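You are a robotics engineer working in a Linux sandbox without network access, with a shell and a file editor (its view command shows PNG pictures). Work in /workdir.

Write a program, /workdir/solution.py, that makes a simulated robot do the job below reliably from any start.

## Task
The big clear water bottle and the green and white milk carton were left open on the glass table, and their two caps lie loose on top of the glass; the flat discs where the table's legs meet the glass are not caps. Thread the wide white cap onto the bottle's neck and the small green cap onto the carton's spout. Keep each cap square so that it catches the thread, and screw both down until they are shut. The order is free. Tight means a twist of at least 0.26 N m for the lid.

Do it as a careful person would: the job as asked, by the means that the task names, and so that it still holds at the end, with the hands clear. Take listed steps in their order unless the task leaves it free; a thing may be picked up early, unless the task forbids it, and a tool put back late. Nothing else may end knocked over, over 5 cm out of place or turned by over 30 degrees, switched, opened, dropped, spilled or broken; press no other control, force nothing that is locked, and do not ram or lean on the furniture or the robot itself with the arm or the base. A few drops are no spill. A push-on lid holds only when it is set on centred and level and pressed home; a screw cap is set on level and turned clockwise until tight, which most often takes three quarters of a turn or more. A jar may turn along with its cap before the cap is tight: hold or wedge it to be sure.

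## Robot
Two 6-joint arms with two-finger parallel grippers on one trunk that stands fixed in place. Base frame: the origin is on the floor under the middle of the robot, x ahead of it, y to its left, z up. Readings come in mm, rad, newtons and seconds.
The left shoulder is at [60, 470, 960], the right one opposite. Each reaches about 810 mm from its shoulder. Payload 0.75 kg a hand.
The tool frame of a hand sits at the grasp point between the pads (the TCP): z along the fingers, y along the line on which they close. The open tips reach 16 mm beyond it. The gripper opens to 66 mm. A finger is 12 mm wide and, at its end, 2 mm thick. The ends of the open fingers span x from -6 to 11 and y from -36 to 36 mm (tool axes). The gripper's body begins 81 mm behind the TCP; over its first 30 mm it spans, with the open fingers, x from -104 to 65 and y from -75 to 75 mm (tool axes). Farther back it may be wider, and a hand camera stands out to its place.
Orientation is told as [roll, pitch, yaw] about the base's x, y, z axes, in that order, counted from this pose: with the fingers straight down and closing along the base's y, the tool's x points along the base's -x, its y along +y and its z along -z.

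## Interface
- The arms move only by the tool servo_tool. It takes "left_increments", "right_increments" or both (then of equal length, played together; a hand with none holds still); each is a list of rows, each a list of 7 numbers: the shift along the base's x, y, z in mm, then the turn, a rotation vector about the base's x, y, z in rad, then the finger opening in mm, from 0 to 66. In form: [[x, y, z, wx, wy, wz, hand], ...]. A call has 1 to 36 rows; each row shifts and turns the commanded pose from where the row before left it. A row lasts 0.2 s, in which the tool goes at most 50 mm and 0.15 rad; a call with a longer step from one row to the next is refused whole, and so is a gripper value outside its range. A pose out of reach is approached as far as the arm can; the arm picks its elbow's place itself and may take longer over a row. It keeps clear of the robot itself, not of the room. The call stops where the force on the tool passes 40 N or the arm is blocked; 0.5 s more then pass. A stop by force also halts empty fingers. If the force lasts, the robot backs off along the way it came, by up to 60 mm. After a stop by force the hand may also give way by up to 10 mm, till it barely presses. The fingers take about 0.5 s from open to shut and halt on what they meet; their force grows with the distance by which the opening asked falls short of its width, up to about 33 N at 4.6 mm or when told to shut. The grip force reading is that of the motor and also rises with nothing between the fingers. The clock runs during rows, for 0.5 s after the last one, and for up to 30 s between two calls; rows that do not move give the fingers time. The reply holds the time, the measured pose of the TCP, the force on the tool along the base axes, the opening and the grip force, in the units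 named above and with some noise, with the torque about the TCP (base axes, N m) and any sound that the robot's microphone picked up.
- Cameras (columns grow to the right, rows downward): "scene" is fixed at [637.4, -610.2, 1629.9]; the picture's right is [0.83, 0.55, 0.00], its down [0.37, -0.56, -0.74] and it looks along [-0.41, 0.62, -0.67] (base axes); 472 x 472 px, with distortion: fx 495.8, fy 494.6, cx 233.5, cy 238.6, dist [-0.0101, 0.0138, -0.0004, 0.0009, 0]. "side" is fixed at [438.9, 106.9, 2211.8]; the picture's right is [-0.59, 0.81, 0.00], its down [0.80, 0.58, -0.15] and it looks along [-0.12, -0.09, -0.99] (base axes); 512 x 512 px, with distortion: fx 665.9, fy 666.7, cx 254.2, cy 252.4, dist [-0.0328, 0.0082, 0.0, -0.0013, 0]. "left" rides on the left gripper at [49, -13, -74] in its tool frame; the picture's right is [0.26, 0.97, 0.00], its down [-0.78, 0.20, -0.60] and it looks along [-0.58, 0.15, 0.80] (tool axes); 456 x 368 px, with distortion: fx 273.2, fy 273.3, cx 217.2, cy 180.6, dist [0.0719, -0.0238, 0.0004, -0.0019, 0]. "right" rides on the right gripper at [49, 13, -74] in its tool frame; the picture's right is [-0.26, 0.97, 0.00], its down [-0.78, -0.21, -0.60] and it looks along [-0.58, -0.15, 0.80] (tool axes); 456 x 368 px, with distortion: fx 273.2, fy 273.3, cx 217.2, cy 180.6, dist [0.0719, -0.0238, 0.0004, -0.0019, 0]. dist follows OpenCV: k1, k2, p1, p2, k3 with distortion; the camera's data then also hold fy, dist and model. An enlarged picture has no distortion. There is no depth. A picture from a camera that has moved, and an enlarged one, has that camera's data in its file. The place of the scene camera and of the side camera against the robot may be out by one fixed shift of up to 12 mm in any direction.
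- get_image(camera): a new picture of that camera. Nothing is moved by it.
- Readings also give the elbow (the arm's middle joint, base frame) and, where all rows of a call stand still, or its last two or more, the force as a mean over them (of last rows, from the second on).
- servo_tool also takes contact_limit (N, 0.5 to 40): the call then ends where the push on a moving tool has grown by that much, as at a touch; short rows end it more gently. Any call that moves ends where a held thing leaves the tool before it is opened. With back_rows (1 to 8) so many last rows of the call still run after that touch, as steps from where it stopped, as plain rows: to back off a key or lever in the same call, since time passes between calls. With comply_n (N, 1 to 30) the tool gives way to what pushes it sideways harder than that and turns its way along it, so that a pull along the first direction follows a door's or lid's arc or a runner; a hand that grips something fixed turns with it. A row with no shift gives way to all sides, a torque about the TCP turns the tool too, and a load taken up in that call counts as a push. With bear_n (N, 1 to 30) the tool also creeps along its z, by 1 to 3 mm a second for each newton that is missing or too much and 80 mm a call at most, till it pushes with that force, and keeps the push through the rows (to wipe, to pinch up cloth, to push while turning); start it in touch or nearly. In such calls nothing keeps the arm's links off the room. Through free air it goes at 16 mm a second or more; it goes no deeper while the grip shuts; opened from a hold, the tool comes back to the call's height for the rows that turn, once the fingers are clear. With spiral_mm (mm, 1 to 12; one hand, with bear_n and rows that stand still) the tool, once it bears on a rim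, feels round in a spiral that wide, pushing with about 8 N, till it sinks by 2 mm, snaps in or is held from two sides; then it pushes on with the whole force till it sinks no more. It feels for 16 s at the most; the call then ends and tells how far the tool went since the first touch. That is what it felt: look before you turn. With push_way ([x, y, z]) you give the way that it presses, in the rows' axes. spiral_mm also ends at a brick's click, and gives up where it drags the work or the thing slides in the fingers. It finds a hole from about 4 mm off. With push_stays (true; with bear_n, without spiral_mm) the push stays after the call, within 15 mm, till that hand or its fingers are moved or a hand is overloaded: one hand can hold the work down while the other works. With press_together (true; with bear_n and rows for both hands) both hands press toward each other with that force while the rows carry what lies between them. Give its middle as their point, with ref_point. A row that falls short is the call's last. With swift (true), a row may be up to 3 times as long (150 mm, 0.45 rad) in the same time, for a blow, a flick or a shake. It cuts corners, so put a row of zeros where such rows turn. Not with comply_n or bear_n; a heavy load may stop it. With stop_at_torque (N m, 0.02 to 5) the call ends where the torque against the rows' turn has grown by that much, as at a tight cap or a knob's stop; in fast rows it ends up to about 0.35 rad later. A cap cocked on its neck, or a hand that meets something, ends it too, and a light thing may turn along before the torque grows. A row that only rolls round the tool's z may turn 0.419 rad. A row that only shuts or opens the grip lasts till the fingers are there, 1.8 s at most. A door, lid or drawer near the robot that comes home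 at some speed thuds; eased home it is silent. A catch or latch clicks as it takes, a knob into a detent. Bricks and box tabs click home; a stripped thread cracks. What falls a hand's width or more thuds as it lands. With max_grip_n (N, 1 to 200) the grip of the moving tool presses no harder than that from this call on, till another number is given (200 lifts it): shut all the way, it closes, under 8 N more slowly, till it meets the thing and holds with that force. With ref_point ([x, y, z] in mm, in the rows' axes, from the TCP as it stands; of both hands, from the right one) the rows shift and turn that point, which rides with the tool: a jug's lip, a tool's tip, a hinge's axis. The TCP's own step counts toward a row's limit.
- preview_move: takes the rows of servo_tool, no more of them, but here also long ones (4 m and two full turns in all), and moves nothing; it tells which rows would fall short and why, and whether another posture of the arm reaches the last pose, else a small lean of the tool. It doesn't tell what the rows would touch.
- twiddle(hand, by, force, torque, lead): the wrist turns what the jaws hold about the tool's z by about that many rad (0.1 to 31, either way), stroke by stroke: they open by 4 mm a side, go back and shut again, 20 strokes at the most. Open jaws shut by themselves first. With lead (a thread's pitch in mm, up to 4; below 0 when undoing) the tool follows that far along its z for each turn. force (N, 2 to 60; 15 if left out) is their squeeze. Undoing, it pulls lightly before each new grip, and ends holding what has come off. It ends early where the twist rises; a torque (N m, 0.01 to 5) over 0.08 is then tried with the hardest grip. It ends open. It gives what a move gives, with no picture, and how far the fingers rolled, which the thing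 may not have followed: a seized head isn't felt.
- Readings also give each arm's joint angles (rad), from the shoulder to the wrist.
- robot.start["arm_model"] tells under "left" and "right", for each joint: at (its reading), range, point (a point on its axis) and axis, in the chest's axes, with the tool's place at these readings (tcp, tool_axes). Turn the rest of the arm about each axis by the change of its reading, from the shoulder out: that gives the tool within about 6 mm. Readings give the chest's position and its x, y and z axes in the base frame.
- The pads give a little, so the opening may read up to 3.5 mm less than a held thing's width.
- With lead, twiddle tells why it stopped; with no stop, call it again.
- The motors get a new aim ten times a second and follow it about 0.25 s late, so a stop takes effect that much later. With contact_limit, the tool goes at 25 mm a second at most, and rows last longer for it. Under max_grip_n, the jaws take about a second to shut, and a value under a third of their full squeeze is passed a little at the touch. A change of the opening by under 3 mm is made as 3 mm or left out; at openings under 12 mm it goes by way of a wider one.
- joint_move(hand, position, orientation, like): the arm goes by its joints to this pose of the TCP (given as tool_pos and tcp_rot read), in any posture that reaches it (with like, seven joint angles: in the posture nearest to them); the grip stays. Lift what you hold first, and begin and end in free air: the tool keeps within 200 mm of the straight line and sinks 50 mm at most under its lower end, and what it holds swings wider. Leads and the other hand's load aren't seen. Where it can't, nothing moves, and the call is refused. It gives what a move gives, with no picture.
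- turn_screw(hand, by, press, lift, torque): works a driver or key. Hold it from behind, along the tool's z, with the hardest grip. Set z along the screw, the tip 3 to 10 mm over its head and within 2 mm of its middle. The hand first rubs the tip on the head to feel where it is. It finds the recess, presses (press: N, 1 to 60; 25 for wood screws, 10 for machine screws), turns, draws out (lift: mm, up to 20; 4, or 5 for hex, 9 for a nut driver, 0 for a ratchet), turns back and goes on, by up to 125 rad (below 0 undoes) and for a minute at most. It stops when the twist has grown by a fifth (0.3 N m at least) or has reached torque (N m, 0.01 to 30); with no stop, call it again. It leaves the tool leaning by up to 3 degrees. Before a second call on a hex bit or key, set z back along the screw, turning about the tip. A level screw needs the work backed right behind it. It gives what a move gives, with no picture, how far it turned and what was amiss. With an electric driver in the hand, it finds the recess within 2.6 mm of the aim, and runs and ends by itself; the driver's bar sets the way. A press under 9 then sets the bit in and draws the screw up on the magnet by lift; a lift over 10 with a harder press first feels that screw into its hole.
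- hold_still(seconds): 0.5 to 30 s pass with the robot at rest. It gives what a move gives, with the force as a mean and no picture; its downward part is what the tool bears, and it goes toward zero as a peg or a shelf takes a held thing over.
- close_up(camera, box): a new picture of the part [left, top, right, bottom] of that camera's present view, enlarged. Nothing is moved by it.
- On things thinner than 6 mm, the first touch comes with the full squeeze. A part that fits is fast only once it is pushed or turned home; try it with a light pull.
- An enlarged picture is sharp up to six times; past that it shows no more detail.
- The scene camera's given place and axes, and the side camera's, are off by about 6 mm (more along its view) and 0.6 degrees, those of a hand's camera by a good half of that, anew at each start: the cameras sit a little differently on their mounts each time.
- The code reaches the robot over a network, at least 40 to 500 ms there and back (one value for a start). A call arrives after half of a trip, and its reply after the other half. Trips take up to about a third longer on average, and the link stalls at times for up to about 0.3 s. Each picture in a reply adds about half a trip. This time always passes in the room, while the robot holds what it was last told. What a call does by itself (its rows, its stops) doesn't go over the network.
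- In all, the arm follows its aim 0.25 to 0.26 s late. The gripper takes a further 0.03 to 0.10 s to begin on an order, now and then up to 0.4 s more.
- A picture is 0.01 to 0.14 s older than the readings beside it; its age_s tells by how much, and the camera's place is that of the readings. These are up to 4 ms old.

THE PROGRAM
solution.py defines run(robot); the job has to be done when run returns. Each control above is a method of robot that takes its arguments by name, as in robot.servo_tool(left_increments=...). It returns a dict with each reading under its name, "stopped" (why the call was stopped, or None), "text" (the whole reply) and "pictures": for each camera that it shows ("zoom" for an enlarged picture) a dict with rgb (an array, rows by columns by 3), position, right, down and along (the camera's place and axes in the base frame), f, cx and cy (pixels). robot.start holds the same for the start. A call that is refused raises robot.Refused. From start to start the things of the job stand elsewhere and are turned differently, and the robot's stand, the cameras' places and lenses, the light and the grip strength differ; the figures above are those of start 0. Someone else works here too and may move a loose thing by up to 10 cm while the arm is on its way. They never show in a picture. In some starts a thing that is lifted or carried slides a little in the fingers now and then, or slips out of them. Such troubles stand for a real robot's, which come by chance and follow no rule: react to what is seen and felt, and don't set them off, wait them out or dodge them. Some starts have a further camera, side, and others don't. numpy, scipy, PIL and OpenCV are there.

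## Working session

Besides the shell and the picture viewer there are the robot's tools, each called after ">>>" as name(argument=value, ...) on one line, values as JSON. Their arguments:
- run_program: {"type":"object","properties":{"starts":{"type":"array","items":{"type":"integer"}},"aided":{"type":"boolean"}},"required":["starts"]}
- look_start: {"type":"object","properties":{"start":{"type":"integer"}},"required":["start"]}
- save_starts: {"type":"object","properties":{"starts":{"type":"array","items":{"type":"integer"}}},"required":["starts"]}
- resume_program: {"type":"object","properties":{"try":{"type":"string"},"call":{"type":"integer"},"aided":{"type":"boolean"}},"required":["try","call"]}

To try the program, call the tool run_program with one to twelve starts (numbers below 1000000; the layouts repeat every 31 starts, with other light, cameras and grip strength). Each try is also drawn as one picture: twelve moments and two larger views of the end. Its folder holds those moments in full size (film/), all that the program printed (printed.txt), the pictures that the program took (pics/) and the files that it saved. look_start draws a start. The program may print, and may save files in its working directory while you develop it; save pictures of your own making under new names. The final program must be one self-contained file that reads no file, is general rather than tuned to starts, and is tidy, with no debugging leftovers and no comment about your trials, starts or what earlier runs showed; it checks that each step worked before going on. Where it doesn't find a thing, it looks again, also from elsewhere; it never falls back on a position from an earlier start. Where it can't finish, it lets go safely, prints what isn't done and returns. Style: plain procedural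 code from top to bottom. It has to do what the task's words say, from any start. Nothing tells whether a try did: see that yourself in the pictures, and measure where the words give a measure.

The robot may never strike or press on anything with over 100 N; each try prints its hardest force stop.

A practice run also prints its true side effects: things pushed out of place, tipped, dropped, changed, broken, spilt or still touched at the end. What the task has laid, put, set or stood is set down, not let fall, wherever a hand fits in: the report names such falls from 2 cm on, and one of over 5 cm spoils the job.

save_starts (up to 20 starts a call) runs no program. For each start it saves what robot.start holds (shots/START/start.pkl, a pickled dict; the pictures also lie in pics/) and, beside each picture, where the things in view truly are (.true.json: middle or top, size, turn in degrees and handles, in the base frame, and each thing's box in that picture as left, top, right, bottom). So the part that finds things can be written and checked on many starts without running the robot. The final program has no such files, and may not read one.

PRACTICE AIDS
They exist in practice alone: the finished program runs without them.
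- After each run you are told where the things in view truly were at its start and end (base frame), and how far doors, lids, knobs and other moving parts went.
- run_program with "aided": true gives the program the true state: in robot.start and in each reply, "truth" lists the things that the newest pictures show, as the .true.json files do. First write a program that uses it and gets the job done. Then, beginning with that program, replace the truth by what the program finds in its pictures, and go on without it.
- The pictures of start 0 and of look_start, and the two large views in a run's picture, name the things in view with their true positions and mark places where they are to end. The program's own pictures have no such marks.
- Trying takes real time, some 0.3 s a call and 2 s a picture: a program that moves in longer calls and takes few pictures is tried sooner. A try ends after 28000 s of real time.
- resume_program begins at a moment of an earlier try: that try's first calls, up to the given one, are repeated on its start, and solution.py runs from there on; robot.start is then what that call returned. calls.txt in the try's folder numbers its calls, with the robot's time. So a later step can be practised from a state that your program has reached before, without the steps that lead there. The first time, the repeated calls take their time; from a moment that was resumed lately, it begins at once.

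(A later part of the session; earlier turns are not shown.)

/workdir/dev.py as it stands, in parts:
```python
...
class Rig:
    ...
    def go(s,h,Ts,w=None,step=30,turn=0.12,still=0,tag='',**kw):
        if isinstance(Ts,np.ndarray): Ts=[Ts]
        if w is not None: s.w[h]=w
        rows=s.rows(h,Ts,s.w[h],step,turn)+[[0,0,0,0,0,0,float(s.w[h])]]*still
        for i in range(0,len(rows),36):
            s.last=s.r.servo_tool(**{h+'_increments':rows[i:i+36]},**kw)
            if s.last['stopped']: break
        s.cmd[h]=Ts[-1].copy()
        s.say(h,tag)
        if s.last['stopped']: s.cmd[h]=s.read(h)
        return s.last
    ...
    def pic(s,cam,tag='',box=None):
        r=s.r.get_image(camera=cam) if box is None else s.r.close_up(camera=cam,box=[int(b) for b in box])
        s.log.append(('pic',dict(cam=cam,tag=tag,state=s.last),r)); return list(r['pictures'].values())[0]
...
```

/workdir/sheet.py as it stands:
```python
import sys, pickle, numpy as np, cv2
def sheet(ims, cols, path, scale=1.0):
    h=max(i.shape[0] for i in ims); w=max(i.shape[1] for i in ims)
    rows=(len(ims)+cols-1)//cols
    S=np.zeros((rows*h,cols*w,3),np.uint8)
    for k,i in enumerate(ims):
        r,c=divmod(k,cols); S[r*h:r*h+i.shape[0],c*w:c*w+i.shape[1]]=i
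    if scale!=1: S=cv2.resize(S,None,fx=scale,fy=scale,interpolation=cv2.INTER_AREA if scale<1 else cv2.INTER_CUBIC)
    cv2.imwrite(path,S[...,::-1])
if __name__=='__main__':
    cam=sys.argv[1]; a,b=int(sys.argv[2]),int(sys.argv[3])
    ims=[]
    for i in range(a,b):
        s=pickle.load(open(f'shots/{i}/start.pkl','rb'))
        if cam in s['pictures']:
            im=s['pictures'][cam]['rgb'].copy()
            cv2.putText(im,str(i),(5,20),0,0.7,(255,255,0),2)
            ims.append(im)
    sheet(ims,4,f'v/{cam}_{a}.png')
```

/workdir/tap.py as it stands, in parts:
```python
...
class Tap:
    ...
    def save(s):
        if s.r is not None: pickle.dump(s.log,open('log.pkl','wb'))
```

```bash
cd /workdir && cat dev_solution.py; echo ------; cat dev.py | head -220; echo ------; awk '{printf "%s ", $0; if (NR%8==0) print ""}' runs/068_start25937/calls.txt | sed 's/servo_tool/S/g; s/get_image/I/g; s/close_up/C/g; s/ s / /g' | head -100
```

```text
import sys; sys.path.insert(0,'/workdir')
from tap import *
import core as C
from hooks import hook
from sheet import sheet
def run(robot):
    R=Tap(robot); shots=[]; hook(R,False,shots)
    try: C.run(R)
    finally: R.save(); pickle.dump(R.fits,open('fits.pkl','wb')); sheet([s[1] for s in shots],8,'fits.png')
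------
import sys; sys.path.insert(0,'/workdir')
from kin import *
import pickle, time
np.set_printoptions(precision=2,suppress=True,linewidth=170)
D=np.radians
class Rig:
    def __init__(s,robot,start=None):
        s.r=robot; s.last=robot.start; s.log=[]
        st=robot.start if 'arm_model' in robot.start else pickle.load(open(f'/workdir/shots/{start}/start.pkl','rb'))
        s.arm={h:Arm(st,h) for h in('left','right')}
        s.cmd={h:s.read(h) for h in s.arm}; s.w={h:66 for h in s.arm}
        s.log.append(('start',None,robot.start))
    def read(s,h): return pose(s.last[h+'_tool_pos'],rpy(s.last[h+'_tcp_rot']))
    def q(s,h): return np.array(s.last[h+'_joint angles'])[J]
    def truth(s,name,size=None):
        for t in s.last['truth']:
            if t['name']==name and (size is None or abs(max(t['size'])-size)<8): return t
    def rows(s,h,Ts,w,step=30,turn=0.12):
        rows=[];A=s.cmd[h]
        for T in Ts:
            dp=T[:3,3]-A[:3,3]; dr=unrv(T[:3,:3]@A[:3,:3].T)
            n=int(max(1,np.ceil(np.linalg.norm(dp)/step),np.ceil(np.linalg.norm(dr)/turn)))
            rows+=[[*map(float,dp/n),*map(float,dr/n),float(w)]]*n; A=T
        return rows
    def go(s,h,Ts,w=None,step=30,turn=0.12,still=0,tag='',**kw):
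        if isinstance(Ts,np.ndarray): Ts=[Ts]
        if w is not None: s.w[h]=w
        rows=s.rows(h,Ts,s.w[h],step,turn)+[[0,0,0,0,0,0,float(s.w[h])]]*still
        for i in range(0,len(rows),36):
            s.last=s.r.servo_tool(**{h+'_increments':rows[i:i+36]},**kw)
            if s.last['stopped']: break
        s.cmd[h]=Ts[-1].copy()
        s.say(h,tag)
        if s.last['stopped']: s.cmd[h]=s.read(h)
        return s.last
    def say(s,h,tag):
        r=s.last; T=s.read(h); C=s.cmd[h]
        extra=[l for l in r['text'].split('\n') if not l.startswith(('left_','right_','chest','time_s')) and 'joints allow' not in l]
        print(f"{r['time_s']:6.1f} {tag:10s} {h[0]} p",T[:3,3],'err',T[:3,3]-C[:3,3],np.degrees(unrv(T[:3,:3]@C[:3,:3].T)),'F',np.array(r[h+'_force']),'M',np.array(r[h+'_moment']),'w',r[h+'_width'],r[h+'_grasp_force'],r['stopped'] or '',extra or '')
        s.log.append(('move',dict(h=h,tag=tag,cmd=C.copy()),r))
    def pic(s,cam,tag='',box=None):
        r=s.r.get_image(camera=cam) if box is None else s.r.close_up(camera=cam,box=[int(b) for b in box])
        s.log.append(('pic',dict(cam=cam,tag=tag,state=s.last),r)); return list(r['pictures'].values())[0]
    def zoom(s,cam,P,half,tag='',ref=None):
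        p=ref if ref is not None else s.r.start['pictures'][cam]
        uv,z=proj(p,np.array(P,float)); r=max(half*p['f']/z,p['rgb'].shape[1]/12); H,W=p['rgb'].shape[:2]; ry=r*H/W
        c=np.clip(uv,[r,ry],[W-r,H-ry])
        return s.pic(cam,tag,[max(0,c[0]-r),max(0,c[1]-ry),min(W,c[0]+r),min(H,c[1]+ry)])
    def save(s): pickle.dump(s.log,open('log.pkl','wb'))
def proj(p,P):
    d=P-p['position']; z=d@p['along']; x=d@p['right']/z; y=d@p['down']/z
    if 'dist' in p:
        k1,k2,p1,p2,k3=p['dist']; r2=x*x+y*y; k=1+k1*r2+k2*r2*r2
        x,y=x*k+2*p1*x*y+p2*(r2+2*x*x), y*k+p1*(r2+2*y*y)+2*p2*x*y
    return np.stack([p['cx']+p['f']*x,p['cy']+p.get('fy',p['f'])*y],-1),z
def shift(T,d): T=T.copy(); T[:3,3]+=d; return T
def settle(g,h,T,tol=0.8,n=6,tag='settle'):
    for i in range(n):
        M=g.read(h); e=T[:3,3]-M[:3,3]; r=unrv(T[:3,:3]@M[:3,:3].T)
        if np.linalg.norm(e)<tol and np.linalg.norm(r)<0.008: break
        C=g.cmd[h]; g.go(h,pose(C[:3,3]+e,rv(r)@C[:3,:3]),tag=tag)
def tr(g):
    print('      TRUTH',[(t['name'][:4],t['centre'],t['yaw'],t['tilt']) for t in g.last['truth']])
def resume(robot,n):
    st=pickle.load(open(f'/workdir/shots/{n}/start.pkl','rb')); robot.start['pictures']=st['pictures']
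    return Rig(robot,n)
def raw(g,h,rows,tag='',**kw):
    g.last=g.r.servo_tool(**{h+'_increments':[[float(x) for x in r] for r in rows]},**kw); g.cmd[h]=g.read(h); r=g.last
    T=g.read(h); extra=[l for l in r['text'].split('\n') if not l.startswith(('left_','right_','chest','time_s')) and 'joints allow' not in l]
    print(f"{r['time_s']:6.1f} {tag:6s}",T[:3,3],np.degrees(r[h+'_tcp_rot']).round(1),'F',np.array(r[h+'_force']),'M',np.array(r[h+'_moment']),'w',r[h+'_width'],[e[:90] for e in extra] or '')
    g.log.append(('move',dict(h=h,tag=tag,cmd=T),r))
def tr2(g,a,s):
    A=g.truth(a); B=g.truth('lid',s); print('         ',A['centre'],A['yaw'],A['tilt'],'| cap',B['centre'],B['foot_top_z'],B['yaw'],B['tilt'],'rel',(B['yaw']-A['yaw'])%360)
------
1 4.3 S 2 8.2 S 3 8.3 I 4 10.6 S 5 10.6 I 6 18.5 S 7 20.2 S 8 20.3 I 
9 27.3 S 10 27.3 I 11 27.5 C 12 32.2 S 13 32.3 I 14 32.4 C 15 38.8 S 16 38.8 I 
17 38.9 C 18 44.4 S 19 44.5 I 20 44.6 C 21 47.5 S 22 47.6 I 23 47.7 C 24 47.9 C 
25 53.8 S 26 53.8 I 27 54.0 C 28 56.9 S 29 56.9 I 30 57.0 C 31 58.9 S 32 59.9 S 
33 61.4 S 34 62.4 S 35 63.4 S 36 64.3 S 37 65.3 S 38 66.3 S 39 67.2 S 40 68.2 S 
41 69.2 S 42 70.5 S 43 71.5 S 44 72.5 S 45 73.6 S 46 74.8 S 47 76.2 S 48 76.2 C 
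49 77.6 S 50 77.7 C 51 82.0 S 52 82.0 C 53 82.1 C 54 84.6 S 55 85.6 S 56 86.6 S 
57 87.5 S 58 89.1 S 59 90.1 S 60 91.0 S 61 93.0 S 62 95.2 S 63 97.3 S 64 97.4 C 
65 99.6 S 66 99.7 C 67 101.9 S 68 101.9 C 69 102.0 C 70 103.8 S 71 103.9 C 72 105.7 S 
73 106.9 S 74 108.8 S 75 110.4 S 76 114.2 S 77 114.2 C 78 115.7 S 79 116.7 S 80 118.2 S 
81 119.2 S 82 120.2 S 83 121.1 S 84 122.5 S 85 125.1 S 86 125.1 C 87 127.8 S 88 127.8 C 
89 130.4 S 90 130.5 C 91 133.1 S 92 133.2 C 93 135.6 S 94 135.6 C 95 136.8 S 96 138.2 S 
97 139.7 S 98 142.3 S 99 142.4 C 100 143.6 S 101 144.6 S 102 146.2 S 103 147.2 S 104 148.1 S 
105 149.1 S 106 150.1 S 107 151.4 S 108 152.6 S 109 153.6 S 110 155.3 S 111 155.4 C 112 156.6 S 
113 156.7 C 114 157.9 S 115 157.9 C 116 159.3 S 117 160.7 S 118 162.2 S 119 164.6 S 120 164.6 C 
121 166.1 S 122 167.5 S 123 168.4 S 124 169.4 S 125 170.4 S 126 171.7 S 127 172.7 S 128 173.9 S 
129 175.0 S 130 175.1 C 131 176.3 S 132 176.4 C 133 177.6 S 134 177.6 C 135 179.2 S 136 181.0 S 
137 182.5 S 138 184.7 S 139 184.8 C 140 186.2 S 141 187.2 S 142 188.8 S 143 189.7 S 144 190.7 S 
145 191.7 S 146 193.0 S 147 194.2 S 148 195.2 S 149 196.3 S 150 196.4 C 151 197.6 S 152 197.7 C 
153 199.2 S 154 201.0 S 155 202.6 S 156 204.6 S 157 204.6 C 158 206.1 S 159 207.6 S 160 208.6 S 
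161 209.6 S 162 210.9 S 163 212.3 S 164 213.3 S 165 214.4 S 166 214.5 C 167 215.7 S 168 215.8 C 
169 217.4 S 170 219.2 S 171 220.7 S 172 222.7 S 173 222.8 C 174 224.0 S 175 225.0 S 176 226.6 S 
177 227.5 S 178 228.5 S 179 229.5 S 180 230.4 S 181 231.8 S 182 232.8 S 183 233.9 S 184 235.1 S 
185 235.2 C 186 236.4 S 187 236.4 C 188 238.0 S 189 240.2 S 190 241.8 S 191 243.8 S 192 243.8 C 
193 245.3 S 194 246.3 S 195 247.8 S 196 248.8 S 197 249.8 S 198 250.7 S 199 251.7 S 200 253.1 S 
201 254.2 S 202 255.4 S 203 256.6 S 204 256.6 C 205 257.9 S 206 257.9 C 207 259.3 S 208 260.7 S 
209 262.2 S 210 264.2 S 211 264.3 C 212 265.8 S 213 266.7 S 214 268.3 S 215 269.2 S 216 270.2 S 
217 271.2 S 218 272.1 S 219 273.1 S 220 274.1 S 221 275.1 S 222 276.0 S 223 277.4 S 224 278.6 S 
225 279.5 S 226 280.7 S 227 280.7 C 228 281.9 S 229 282.0 C 230 283.4 S 231 285.6 S 232 287.2 S 
233 289.1 S 234 289.2 C 235 290.7 S 236 291.6 S 237 293.2 S 238 294.2 S 239 295.1 S 240 296.1 S 
241 297.1 S 242 298.0 S 243 299.0 S 244 300.4 S 245 301.3 S 246 302.5 S 247 303.7 S 248 303.7 C 
249 304.9 S 250 305.0 C 251 306.6 S 252 308.8 S 253 310.4 S 254 314.8 S 255 316.6 S 256 316.6 I 
257 318.9 S 258 320.0 S 259 320.1 I 260 327.9 S 261 329.7 S 262 329.8 I 263 332.6 S 264 332.6 I 
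265 340.5 S 266 343.3 S 267 343.3 I 268 350.7 S 269 350.8 C 270 352.0 S 271 353.0 S 272 353.9 S 
273 355.5 S 274 356.5 S 275 357.4 S 276 358.4 S 277 359.4 S 278 360.4 S 279 361.3 S 280 362.9 S 
281 364.2 S 282 365.2 S 283 366.4 S 284 366.4 C 285 367.6 S 286 367.7 C 287 368.9 S 288 369.0 C 
289 370.3 S 290 371.7 S 291 373.2 S 292 375.4 S 293 375.5 C 294 376.7 S 295 377.7 S 296 379.3 S 
297 380.2 S 298 381.2 S 299 382.2 S 300 383.1 S 301 384.5 S 302 385.7 S 303 386.6 S 304 387.8 S 
305 387.9 C 306 389.1 S 307 389.1 C 308 390.3 S 309 390.4 C 310 391.8 S 311 393.1 S 312 394.7 S 
313 396.9 S 314 396.9 C 315 398.2 S 316 399.2 S 317 400.7 S 318 401.7 S 319 402.7 S 320 403.6 S 
321 404.6 S 322 405.6 S 323 406.5 S 324 407.5 S 325 408.4 S 326 409.8 S 327 410.8 S 328 411.8 S 
329 412.9 S 330 413.0 C 331 414.2 S 332 414.2 C 333 415.4 S 334 415.5 C 335 416.7 S 336 416.8 C 
337 418.3 S 338 420.9 S 339 421.0 C 340 422.4 S 341 424.0 S 342 424.0 C 343 424.2 C 344 428.4 S 
345 432.8 S 346 432.8 I 347 435.1 S 348 435.1 I 349 443.2 S 350 445.0 S 351 445.0 I 352 448.9 S 
353 448.9 I 354 449.1 C 355 452.3 S 356 452.4 I 357 452.5 C 358 459.8 S 359 459.8 I 360 460.0 C 
361 463.8 S 362 463.9 I 363 464.0 C 364 467.3 S 365 467.4 I 366 467.5 C 367 471.4 S 368 471.4 I 
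369 474.3 S 370 474.3 I 371 474.5 C 372 475.8 S 373 475.9 I 374 476.0 C 375 478.1 S 376 479.0 S 
377 480.6 S 378 481.6 S 379 482.9 S 380 483.0 C 381 484.4 S 382 484.5 C 383 488.9 S 384 489.0 C 
385 489.1 C 386 491.4 S 387 492.3 S 388 493.3 S 389 494.7 S 390 495.6 S 391 496.6 S 392 497.6 S 
393 499.7 S 394 501.9 S 395 504.1 S 396 507.3 S 397 509.6 S 398 510.7 S 399 512.9 S 400 514.9 S 
401 519.6 S 402 519.7 C 403 521.5 S 404 522.5 S 405 524.1 S 406 525.0 S 407 526.0 S 408 527.0 S 
409 527.9 S 410 528.9 S 411 529.9 S 412 530.8 S 413 531.8 S 414 533.2 S 415 535.5 S 416 538.1 S 
417 540.5 S 418 541.7 S 419 543.9 S 420 545.9 S 421 551.2 S 422 551.3 C 423 553.2 S 424 554.1 S 
425 555.7 S 426 556.7 S 427 557.6 S 428 558.6 S 429 559.6 S 430 560.5 S 431 561.5 S 432 562.5 S 
433 563.5 S 434 565.3 S 435 567.7 S 436 570.3 S 437 572.6 S 438 573.9 S 439 575.6 S 440 577.6 S 
441 582.4 S 442 582.5 C 443 584.1 S 444 585.1 S 445 586.7 S 446 587.6 S 447 588.6 S 448 590.0 S 
449 591.1 S 450 592.3 S 451 593.9 S 452 595.0 S 453 596.2 S 454 597.4 S 455 599.2 S 456 601.0 S 
457 603.0 S 458 606.4 S 459 606.4 C 460 608.3 S 461 609.2 S 462 610.8 S 463 611.8 S 464 612.8 S 
465 613.8 S 466 614.9 S 467 615.8 S 468 616.8 S 469 618.2 S 470 619.5 S 471 620.7 S 472 622.3 S 
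473 623.6 S 474 625.3 S 475 627.1 S 476 629.0 S 477 631.0 S 478 631.0 C 479 632.9 S 480 633.0 C 
481 634.8 S 482 634.9 C 483 636.5 S 484 637.6 S 485 639.2 S 486 640.1 S 487 641.1 S 488 642.1 S 
489 643.5 S 490 644.8 S 491 646.0 S 492 647.4 S 493 648.8 S 494 650.6 S 495 652.5 S 496 654.5 S 
497 654.6 C 498 656.4 S 499 657.4 S 500 659.0 S 501 659.9 S 502 660.9 S 503 661.9 S 504 663.8 S 
505 665.1 S 506 666.3 S 507 667.6 S 508 669.2 S 509 670.9 S 510 673.3 S 511 675.2 S 512 677.2 S 
513 677.3 C 514 679.0 S 515 679.9 S 516 681.5 S 517 682.5 S 518 683.8 S 519 685.2 S 520 686.4 S 
521 687.7 S 522 689.3 S 523 691.0 S 524 692.3 S 525 694.3 S 526 696.5 S 527 696.5 C 528 698.2 S 
529 699.1 S 530 700.7 S 531 701.8 S 532 702.7 S 533 703.7 S 534 704.7 S 535 705.6 S 536 706.6 S 
537 708.0 S 538 709.4 S 539 710.5 S 540 711.9 S 541 713.4 S 542 715.1 S 543 717.1 S 544 718.9 S 
545 719.0 C 546 720.8 S 547 721.8 S 548 722.8 S 549 724.3 S 550 725.3 S 551 726.2 S 552 727.2 S 
553 728.2 S 554 729.1 S 555 730.1 S 556 731.5 S 557 732.9 S 558 734.0 S 559 735.4 S 560 737.0 S 
561 738.7 S 562 740.7 S 563 745.3 S 564 749.7 S 565 751.9 S 566 751.9 I 567 754.2 S 568 754.2 I 
569 762.1 S 570 763.9 S 571 763.9 I 572 766.8 S 573 766.8 I 574 774.7 S 575 777.2 S 576 777.3 I 
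577 783.2 S 578 787.6 S 579 787.7 C 580 789.6 S 581 789.6 C 582 791.7 S 583 792.7 S 584 794.2 S 
585 795.2 S 586 796.2 S 587 797.1 S 588 798.1 S 589 799.1 S 590 800.0 S 591 801.0 S 592 802.0 S 
593 803.8 S 594 805.4 S 595 806.6 S 596 807.8 S 597 809.6 S 598 811.8 S 599 813.8 S 600 815.6 S 
601 815.6 C 602 817.5 S 603 817.6 C 604 819.4 S 605 819.5 C 606 821.2 S 607 822.1 S 608 823.1 S 
609 824.7 S 610 825.6 S 611 827.0 S 612 828.4 S 613 829.3 S 614 830.7 S 615 832.5 S 616 834.8 S 
617 836.7 S 618 838.7 S 619 838.8 C 620 840.6 S 621 841.6 S 622 843.1 S 623 844.1 S 624 845.1 S 
625 846.0 S 626 847.0 S 627 848.4 S 628 849.7 S 629 850.9 S 630 852.3 S 631 853.7 S 632 855.9 S 
633 857.9 S 634 859.7 S 635 859.7 C 636 861.6 S 637 862.5 S 638 863.5 S 639 865.1 S 640 866.0 S 
641 867.0 S 642 868.0 S 643 869.4 S 644 870.7 S 645 871.9 S 646 873.2 S 647 874.7 S 648 876.9 S 
649 878.9 S 650 880.6 S 651 880.7 C 652 882.4 S 653 883.9 S 654 884.9 S 655 886.3 S 656 887.5 S 
657 888.6 S 658 890.0 S 659 891.6 S 660 893.2 S 661 895.4 S 662 897.4 S 663 899.4 S 664 899.4 C 
665 901.3 S 666 902.3 S 667 903.2 S 668 904.8 S 669 905.8 S 670 906.7 S 671 908.1 S 672 909.5 S 
673 910.6 S 674 912.0 S 675 913.6 S 676 914.7 S 677 915.9 S 678 917.5 S 679 919.3 S 680 921.2 S 
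681 921.3 C 682 926.4 S 
```

```bash
cd /workdir && python3 - <<'E'
from PIL import Image, ImageDraw
import glob
ds=sorted(glob.glob('runs/068_start*'))
W=Image.new('RGB',(4*400,3*400))
for i,d in enumerate(ds):
    im=Image.open(d+'/film.png').convert('RGB').crop((120,600,520,1000))
    ImageDraw.Draw(im).text((5,5),d[-5:],fill=(255,255,0))
    W.paste(im,(400*(i%4),400*(i//4)))
W.save('v/end068.png')
E
```

```text
(no output)
```

View /workdir/v/end068.png

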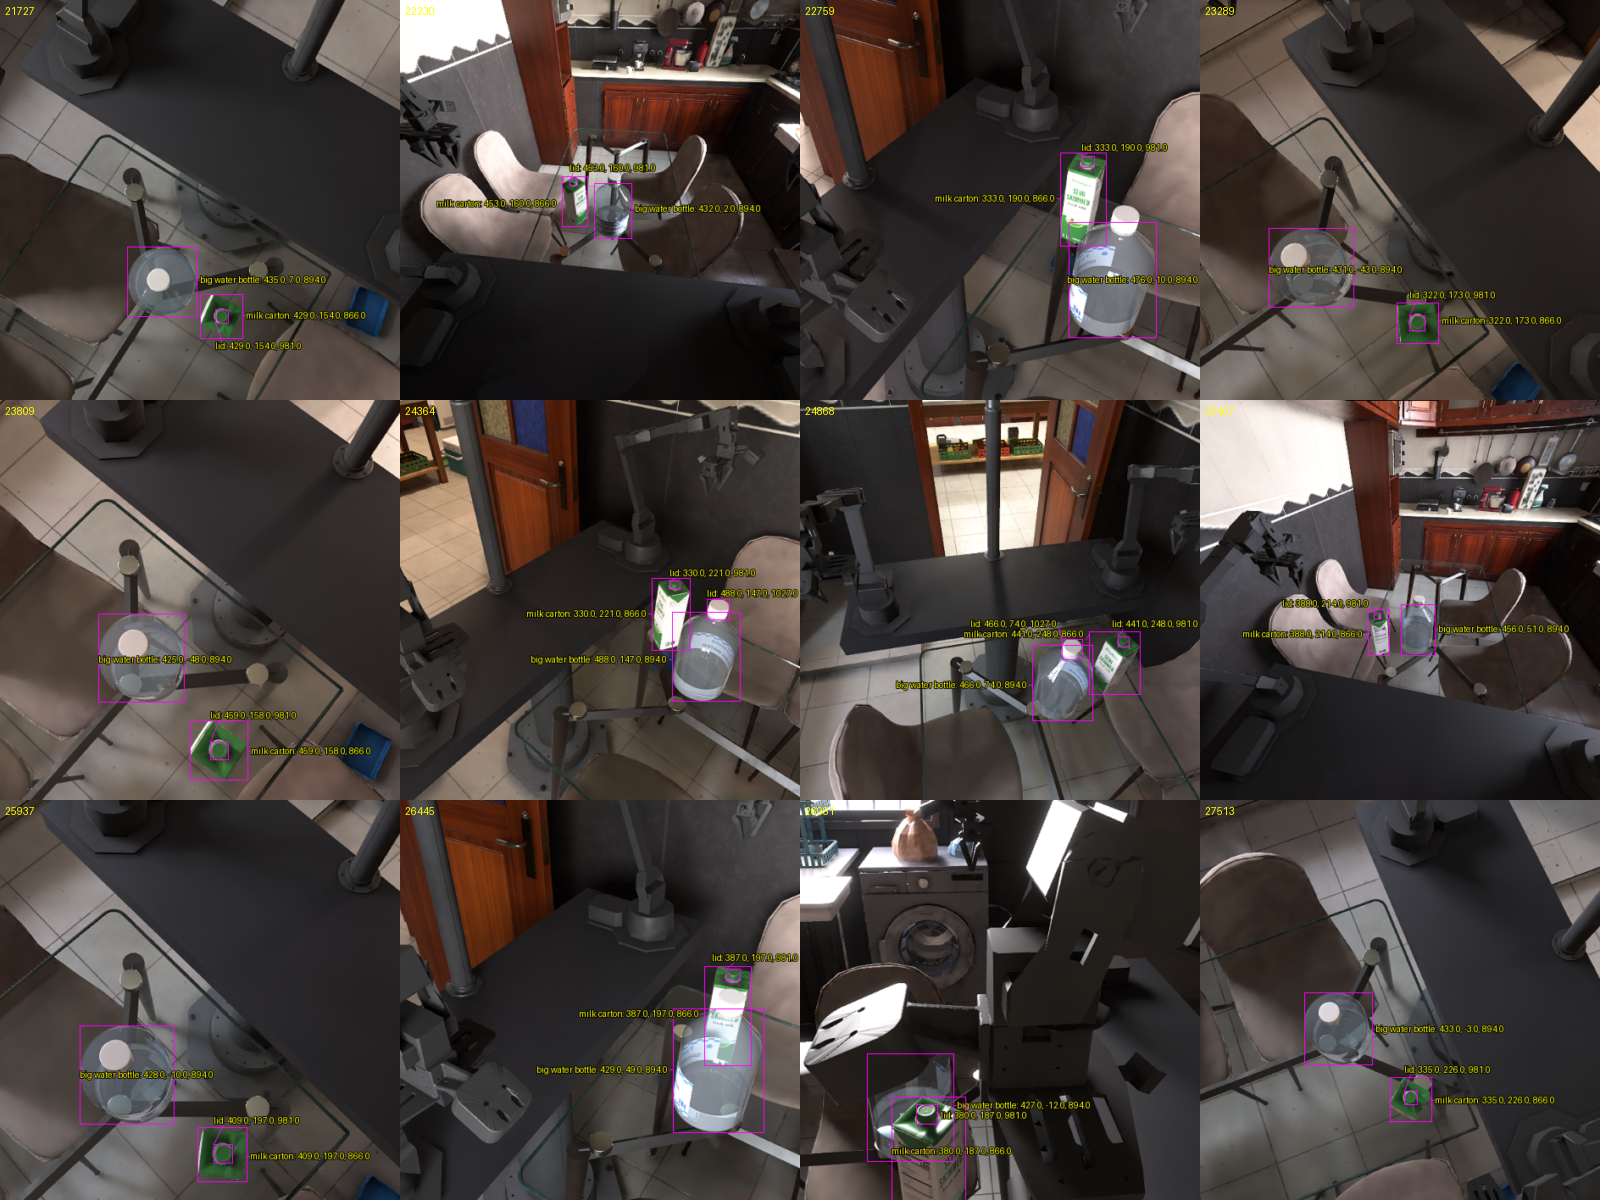

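```bash
cd /workdir && cat hooks.py; echo -----; cat tap.py; echo -----; cat peek_solution.py; echo ----; cat rep.py; echo ----; cat tq.py; echo; cat build.sh; cat ed.py
```

```text
"""Development only: prints what the steps of core do."""
import core, numpy as np, cv2, time
from core import *
def hook(R,verbose=True,shots=None):
    def wrap(name,after=None,before=None):
        f=getattr(core,name); f=getattr(f,'plain',f)
        def g(*a,**k):
            if before: before(*a,**k)
            n=R.n; t=time.process_time(); r=f(*a,**k)
            if after: after(r,R.n-n,time.process_time()-t,*a,**k)
            return r
        g.plain=f; setattr(core,name,g)
    out=open('dbg.txt','w',buffering=1)
    def say(*a): print(f'[{R.n}|{R.state["time_s"]:.0f}]',*a,file=out)
    def both(*a): say(*a); print(*[str(x)[:110] for x in a])
    core.print=both
    def names(job): return ('gc','carton') if job['cap'] is GREEN_CAP else ('wc','bottle')
    zero={}
    def rel(job):
        c,v=names(job)
        if c not in R.truth or v not in R.truth: return f"turned {job['turned']/DEG:.0f} along {job['along']/DEG:.0f}"
        a=R.truth[v]['yaw']-R.truth[c]['yaw']; zero.setdefault(c,a)
        return f"rel {(a-zero[c]+20)%360-20:.0f} turned {job.get('turned',0)/DEG:.0f} along {job['along']/DEG:.0f} "+R.tr(c,v)
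    def settle(r,n,t,robot,arm,goal,*a,**k):
        T=true_tool(arm)
        if verbose or not r: say('settle',r,n,T[:3,3]-goal[:3,3],turn_between(goal,T)/DEG)
    wrap('settle',settle)
    last={}
    def fit(r,n,t,view,shape,*a,**k):
        last['fit']=r
        if shots is not None:
            im=view['rgb'].copy(); im[view['free']<0.5]//=2
            for circles,_,_ in shape['outlines']:
                for p in project(view,outline(view,r['centre'],r['axis'],circles,40)[0]): cv2.circle(im,tuple((p*16).astype(int)),20,(255,0,0),-1,cv2.LINE_AA,4)
            cv2.putText(im,f"{R.n} m{r['match']:.2f} s{r['seen']:.2f}",(3,26),0,0.9,(255,255,0),2); shots.append((R.n,cv2.resize(im,None,fx=.5,fy=.5,interpolation=cv2.INTER_AREA)))
    wrap('fit_shape',fit)
    def measure(r,n,t,robot,arm,shape,guess,span,*a,**k):
        f=last.pop('fit',None)
        say('measure',round(shape.get('height',0)),'ok' if r else 'NO',*([f['centre'].round(1),(f['centre']-guess).round(1),'m%.2f s%.2f'%(f['match'],f['seen'])] if f else []))
    wrap('measure',measure)
    def held(r,n,t,robot,arm):
        f=last.pop('fit'); h=arm['held']; say('held',h['centre'].round(1),h['axis'],'scale %.3f'%h.get('scale',0),'fit',(f['centre']-held_top(arm)).round(1),(f['axis'][:2]/DEG).round(1),'m%.2f'%f['match'],arm['width'],arm['grasp_force'])
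    wrap('see_held',held)
    cur={}
    def send(r,n,t,robot,arm,rows,press=0,**k):
        snd=[l for l in R.last['text'].split('\n') if 'sound' in l]
        if r or snd: say('STOP' if r else '',(r or '')[:90],snd)
    wrap('send',send)
    def down(r,n,t,robot,arm,goal,step=25):
        if step in (3,1.5) and arm['held']: say('  move',(held_top(arm)-seated_top(cur['job'],cur['job']['place'])).round(1),R.tr(*names(cur['job'])))
    wrap('move',down)
    wrap('study_neck',lambda r,n,t,robot,arm,*a:say('neck',r['place'],'err',(arm['error'][:9]/DEG).round(1),arm['error'][9:].round(1)))
    wrap('plan_pick',lambda r,n,t,arm,*a:say('plan',arm['name'],round(r[0],1),round(r[1]/DEG),round(r[2]/DEG)))
    wrap('find_things',lambda r,n,t,robot,arm,jobs,*a:say('found',[(j['place'].round(),[p[:2].round().tolist() for p in j['cap_places']]) for j in jobs],R.tr('gc','carton','wc','bottle')))
    wrap('close_vessel',None,lambda robot,arms,job,other:cur.update(job=job))
    def seated(r,n,t,robot,arm,job,*a): zero.pop(names(job)[0],None); say('SEATED' if r else 'UNSEATED',rel(job))
    wrap('seat_cap',seated)
    for nm in ('regrip','wring','fetch_cap','hangs_on','set_down','let_go','turn_cap','leave_as_found'):
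        wrap(nm,lambda r,n,t,robot,arm,job,*a,nm=nm:say(nm.upper(),'' if r is None else r,job['place'].round(1),'tw %.2f'%job['twist'],rel(job)))
    def grabber(view,shape,guess,span,*a):
        R.fits[R.n]=dict(view={**{k:view[k] for k in ('f','fy','cx','cy','dist','pose','angles')},'png':cv2.imencode('.png',view['rgb'])[1],'mask':cv2.imencode('.png',(view['free']*255).astype(np.uint8))[1]},shape=shape,guess=guess,span=span,a=a,truth=dict(R.truth))
    R.fits={}; wrap('search_near',None,grabber)
    wrap('plan_strokes',lambda r,n,t,*a:say('plan_strokes',np.round(np.array(r)/DEG)))
    wrap('turn_step',lambda r,n,t,robot,arm,job,anchor,angle,press:say('  step %.0f/%.0f press %.0f'%(r/DEG,angle/DEG,press),held_top(arm).round(1),arm['force'].round(),'e%.2f tw %.2f strain %.0f'%(arm['angles'][2],twist_of(arm),job['strain']/DEG),rel(job)))
    return say,wrap
-----
"""Development only: records the calls of a try, replays them on a resume or offline, prints true states."""
import pickle, os, cv2, numpy as np, copy
np.set_printoptions(precision=2,suppress=True,linewidth=200)
def load(run):
    return pickle.load(open(os.path.join('/workdir/runs',run,'log.pkl'),'rb'))
def full(reply):
    r=dict(reply); r['pictures']={k:(p if 'rgb' in p else dict(p,rgb=cv2.imdecode(p['png'],1))) for k,p in reply.get('pictures',{}).items()}
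    return r
class End(BaseException): pass
class Refused(Exception): pass
class Tap:
    def __init__(s,robot=None,replay=None,calls=None):
        s.r=robot; s.old=load(replay) if replay else None
        s.n=0; s.upto=(calls if calls is not None else len(s.old)-1) if replay else 0
        s.start=s.old[0][2] if replay else robot.start
        s.log=[('start',{},s.start)]; s.last=s.start; s.state=s.start
        s.Refused=robot.Refused if robot else Refused; s.truth={}; s.note(s.start)
    def note(s,r):
        for t in r.get('truth',[]):
            n={'big water bottle':'bottle','milk carton':'carton'}.get(t['name']) or (('wc' if max(t['size'])>38 else 'gc') if t['name']=='lid' else None)
            if n: s.truth[n]=t
    def tr(s,*names):
        return ' '.join(f"{n}{[round(x) for x in t['centre']]} y{t['yaw']:.0f} t{t['tilt']:.0f}" for n in names for t in [s.truth.get(n)] if t)
    def __getattr__(s,name):
        def call(**kw):
            s.n+=1
            if s.n<=s.upto:
                m,k,r=s.old[s.n]
                if m!=name: raise End(f'replay differs at {s.n}: {m} was called, now {name}')
                s.log.append((m,k,r)); r=full(r)
            elif s.r is None: raise End('end of log')
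            else:
                r=getattr(s.r,name)(**kw); lean=dict(r)
                lean['pictures']={k:{**{a:b for a,b in p.items() if a!='rgb'},'png':cv2.imencode('.png',p['rgb'])[1]} for k,p in r.get('pictures',{}).items()}
                s.log.append((name,kw,lean))
            s.last=r; s.note(r)
            if 'left_tool_pos' in r: s.state=r
            return r
        return call
    def save(s):
        if s.r is not None: pickle.dump(s.log,open('log.pkl','wb'))
-----
def run(robot):
    print(robot.start["text"])
    r=robot.get_image(camera="left")
    print([(t['name'],t['centre'],t['yaw'],t['tilt']) for t in r.get('truth',[])])
----
"""usage: rep.py RUNPREFIX -> short report of each try"""
import sys,glob,re
for d in sorted(glob.glob('/workdir/runs/'+sys.argv[1]+'*')):
    L=open(d+('/dbg.txt' if __import__('os').path.exists(d+'/dbg.txt') else '/printed.txt')).read().split('\n'); print('==',d.split('/')[-1]); feel=0
    for l in L:
        if '  move' in l: feel+=1
        m=re.search(r' t(\d+)$',l)
        if 'SEATED' in l: print('  UNSEATED' if 'UNSEATED' in l else '  SEATED','after',(feel+1)//2); feel=0
        elif any(k in l for k in ('STOP','FAULT',' NO','Attempt','Done','Not done','WRING','Error','HANGS_ON False','sound')) or (m and int(m.group(1))>3 and 'found' not in l): print(' ',l.replace('the force on the tool passed its limit at 40 N (the reading','40N')[:int(sys.argv[2]) if len(sys.argv)>2 else 150])
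----
from tap import *
import sys
from core import *
def tq(arm):
    T,axes,places=forward(arm,arm['angles'])
    t=np.cross(axes[:3],places[4]-places[:3])@arm['force']/1000
    lever=-np.cross(axes[:3],T[:3,3]-places[:3])[:,2]/1000
    return t,lever
if __name__=='__main__':
  for run in sys.argv[1:]:
    log=load(run); arms={h:make_arm(log[0][2],h) for h in('left','right')}; R=Tap(None,run)
    for n,(m,k,r) in enumerate(log):
        R.note(r)
        if m!='servo_tool': continue
        h='left' if 'left_increments' in k else 'right'; q0=arms[h]['angles']; take_readings(arms[h],r); a=arms[h]
        if 'bottle' in R.truth and R.truth['bottle']['centre'][2]>898 and not r['stopped']:
            t,l=tq(a); print(run,n,h[0],'q',a['angles'][1:3],'dq',((a['angles']-q0)*1000).round()[1:3],'tau',t[1:],'lever',l[1:],'|F| %.0f'%np.linalg.norm(a['force']),R.tr('bottle'))

#!/bin/bash
cd /workdir; cat src/[0-9]_*.py > core.py
def sub(p,a,b):
    p='/workdir/src/'+[f for f in __import__('os').listdir('/workdir/src') if f.startswith(str(p))][0]
    s=open(p).read(); assert s.count(a)>=1,(p,a); open(p,'w').write(s.replace(a,b))
def func(p,name,new):
    import re
    p='/workdir/src/'+[f for f in __import__('os').listdir('/workdir/src') if f.startswith(str(p))][0]
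    s=open(p).read(); m=re.search(r'^def '+name+r'\(.*?(?=^\n\n(def |# -)|\Z)',s,re.S|re.M); assert m,(p,name)
    open(p,'w').write(s[:m.start()]+(new.strip('\n')+'\n' if new.strip() else '')+s[m.end()+(0 if new.strip() else 2):])
```

View /workdir/runs/068_start26981/film.png

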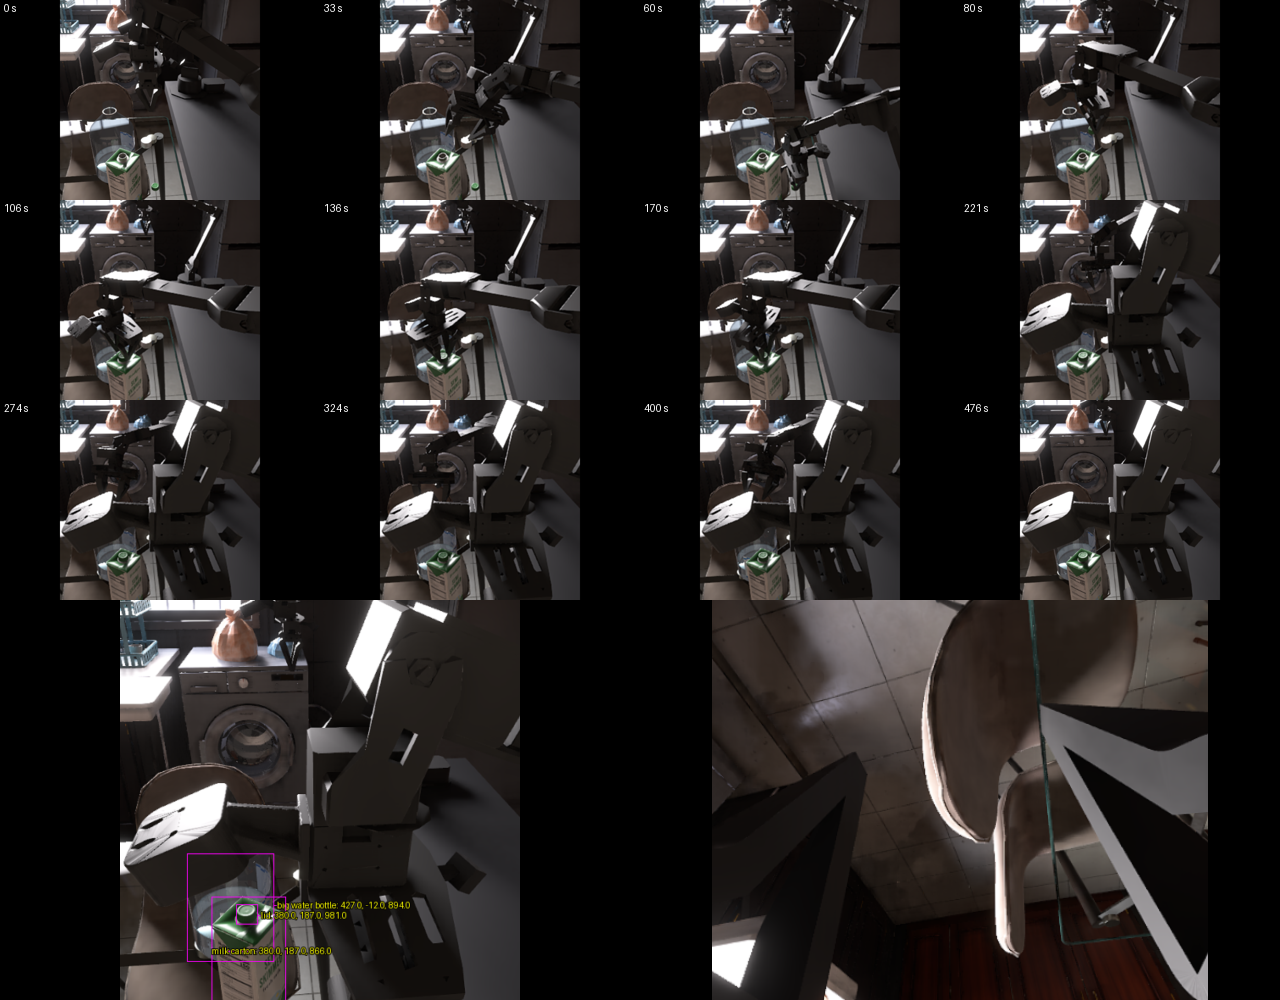

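```bash
cd /workdir && python3 - <<'E'
from PIL import Image, ImageDraw
import glob
ds=sorted(glob.glob('runs/068_start*'))
W=Image.new('RGB',(4*380,3*307))
for i,d in enumerate(ds):
    f=sorted(glob.glob(d+'/pics/*.png'))[-1]
    im=Image.open(f).convert('RGB').resize((380,307))
    ImageDraw.Draw(im).text((5,5),d[-5:]+' '+f.split('/')[-1],fill=(255,255,0))
    W.paste(im,(380*(i%4),307*(i//4)))
W.save('v/last068.png')
E
cp dev_solution.py solution.py
```

```text
(no output)
```

View /workdir/v/last068.png

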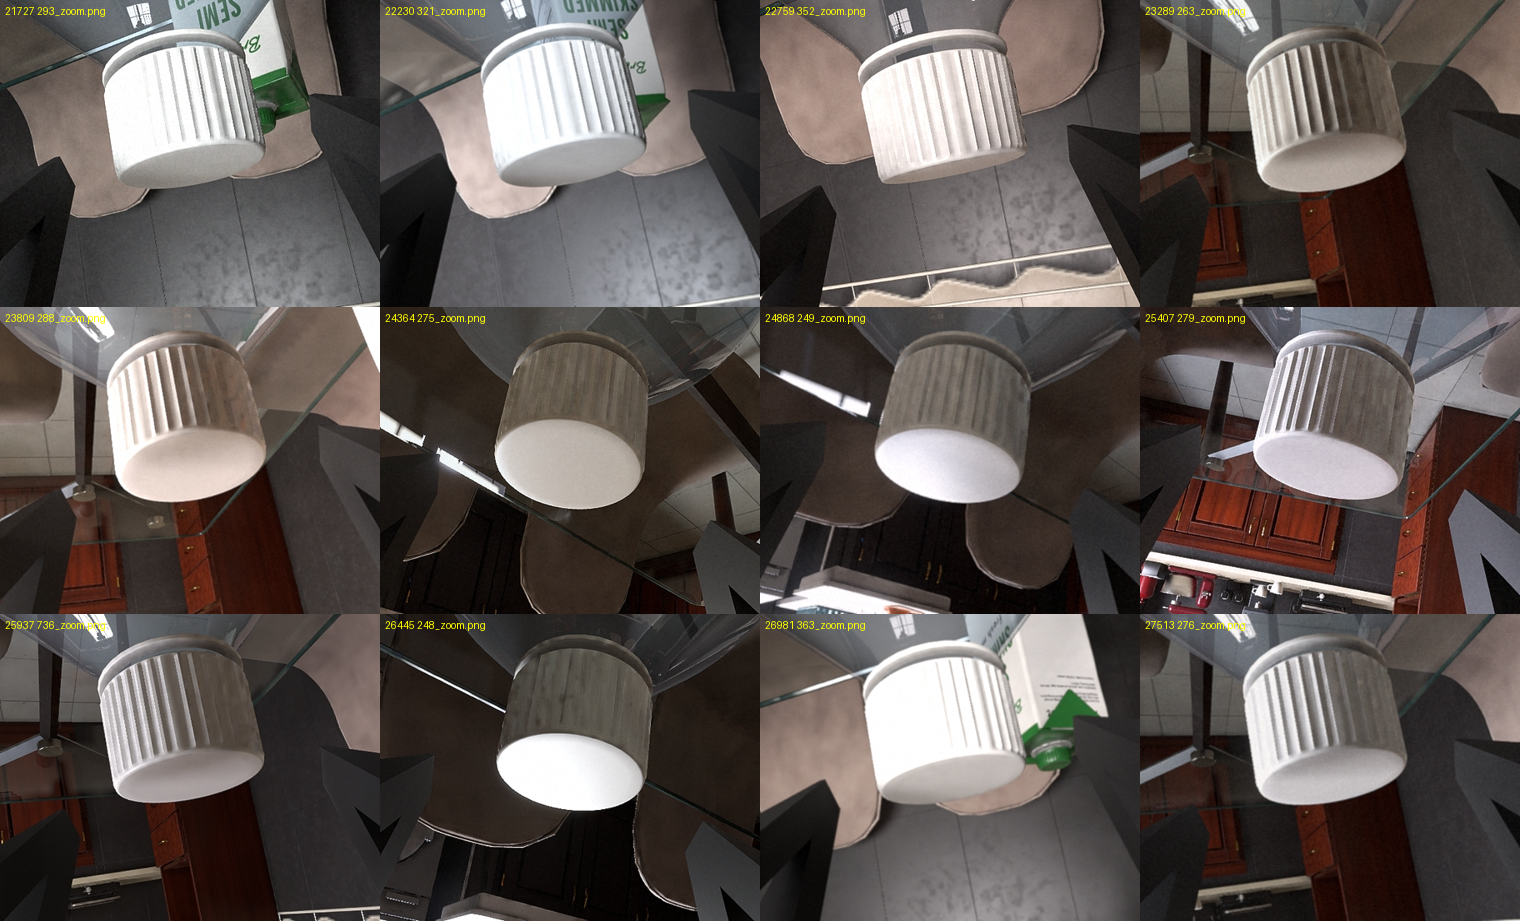

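>>> run_program(starts=[25937,26981], aided=true)

```text
start 25937: the program ran to its end; ended at 833 s after 604 calls; force stops 0; side effects: none; picture: runs/069_start25937/film.png
truly, at the start (base frame, mm): big water bottle middle [430.0, 0.0, 894.0], turned -90.0 degrees; milk carton middle [407.0, 207.0, 866.0], turned 43.0 degrees; lid middle [310.0, -130.0, 764.0], turned -90.0 degrees; lid middle [290.0, 100.0, 755.0], turned -90.0 degrees
truly, at the end (base frame, mm): big water bottle middle [430.0, -2.0, 894.0], turned -100.0 degrees; milk carton middle [415.0, 194.0, 866.0], turned 44.0 degrees; lid middle [415.0, 194.0, 981.0], turned 39.0 degrees
Attempt 1 at the green cap on the carton failed: the cap does not get tight
Attempt 1 at the white cap on the bottle failed: the cap does not get tight
Done: the green cap on the carton is shut, with a twist of 0.28 N m.
Done: the white cap on the bottle is shut, with a twist of 0.51 N m.

start 26981: the program ran to its end; ended at 429 s after 284 calls; force stops 0; side effects: none; picture: runs/069_start26981/film.png
truly, at the start (base frame, mm): big water bottle middle [430.0, 0.0, 894.0], turned -90.0 degrees; milk carton middle [382.0, 186.0, 866.0], turned 58.0 degrees; lid middle [310.0, -130.0, 764.0], turned -90.0 degrees; lid middle [290.0, 100.0, 755.0], turned -90.0 degrees
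truly, at the end (base frame, mm): big water bottle middle [434.0, -3.0, 894.0], turned -86.0 degrees; milk carton middle [383.0, 186.0, 866.0], turned 57.0 degrees; lid middle [383.0, 186.0, 981.0], turned -74.0 degrees
Done: the green cap on the carton is shut, with a twist of 0.36 N m.
Done: the white cap on the bottle is shut, with a twist of 0.56 N m.
```

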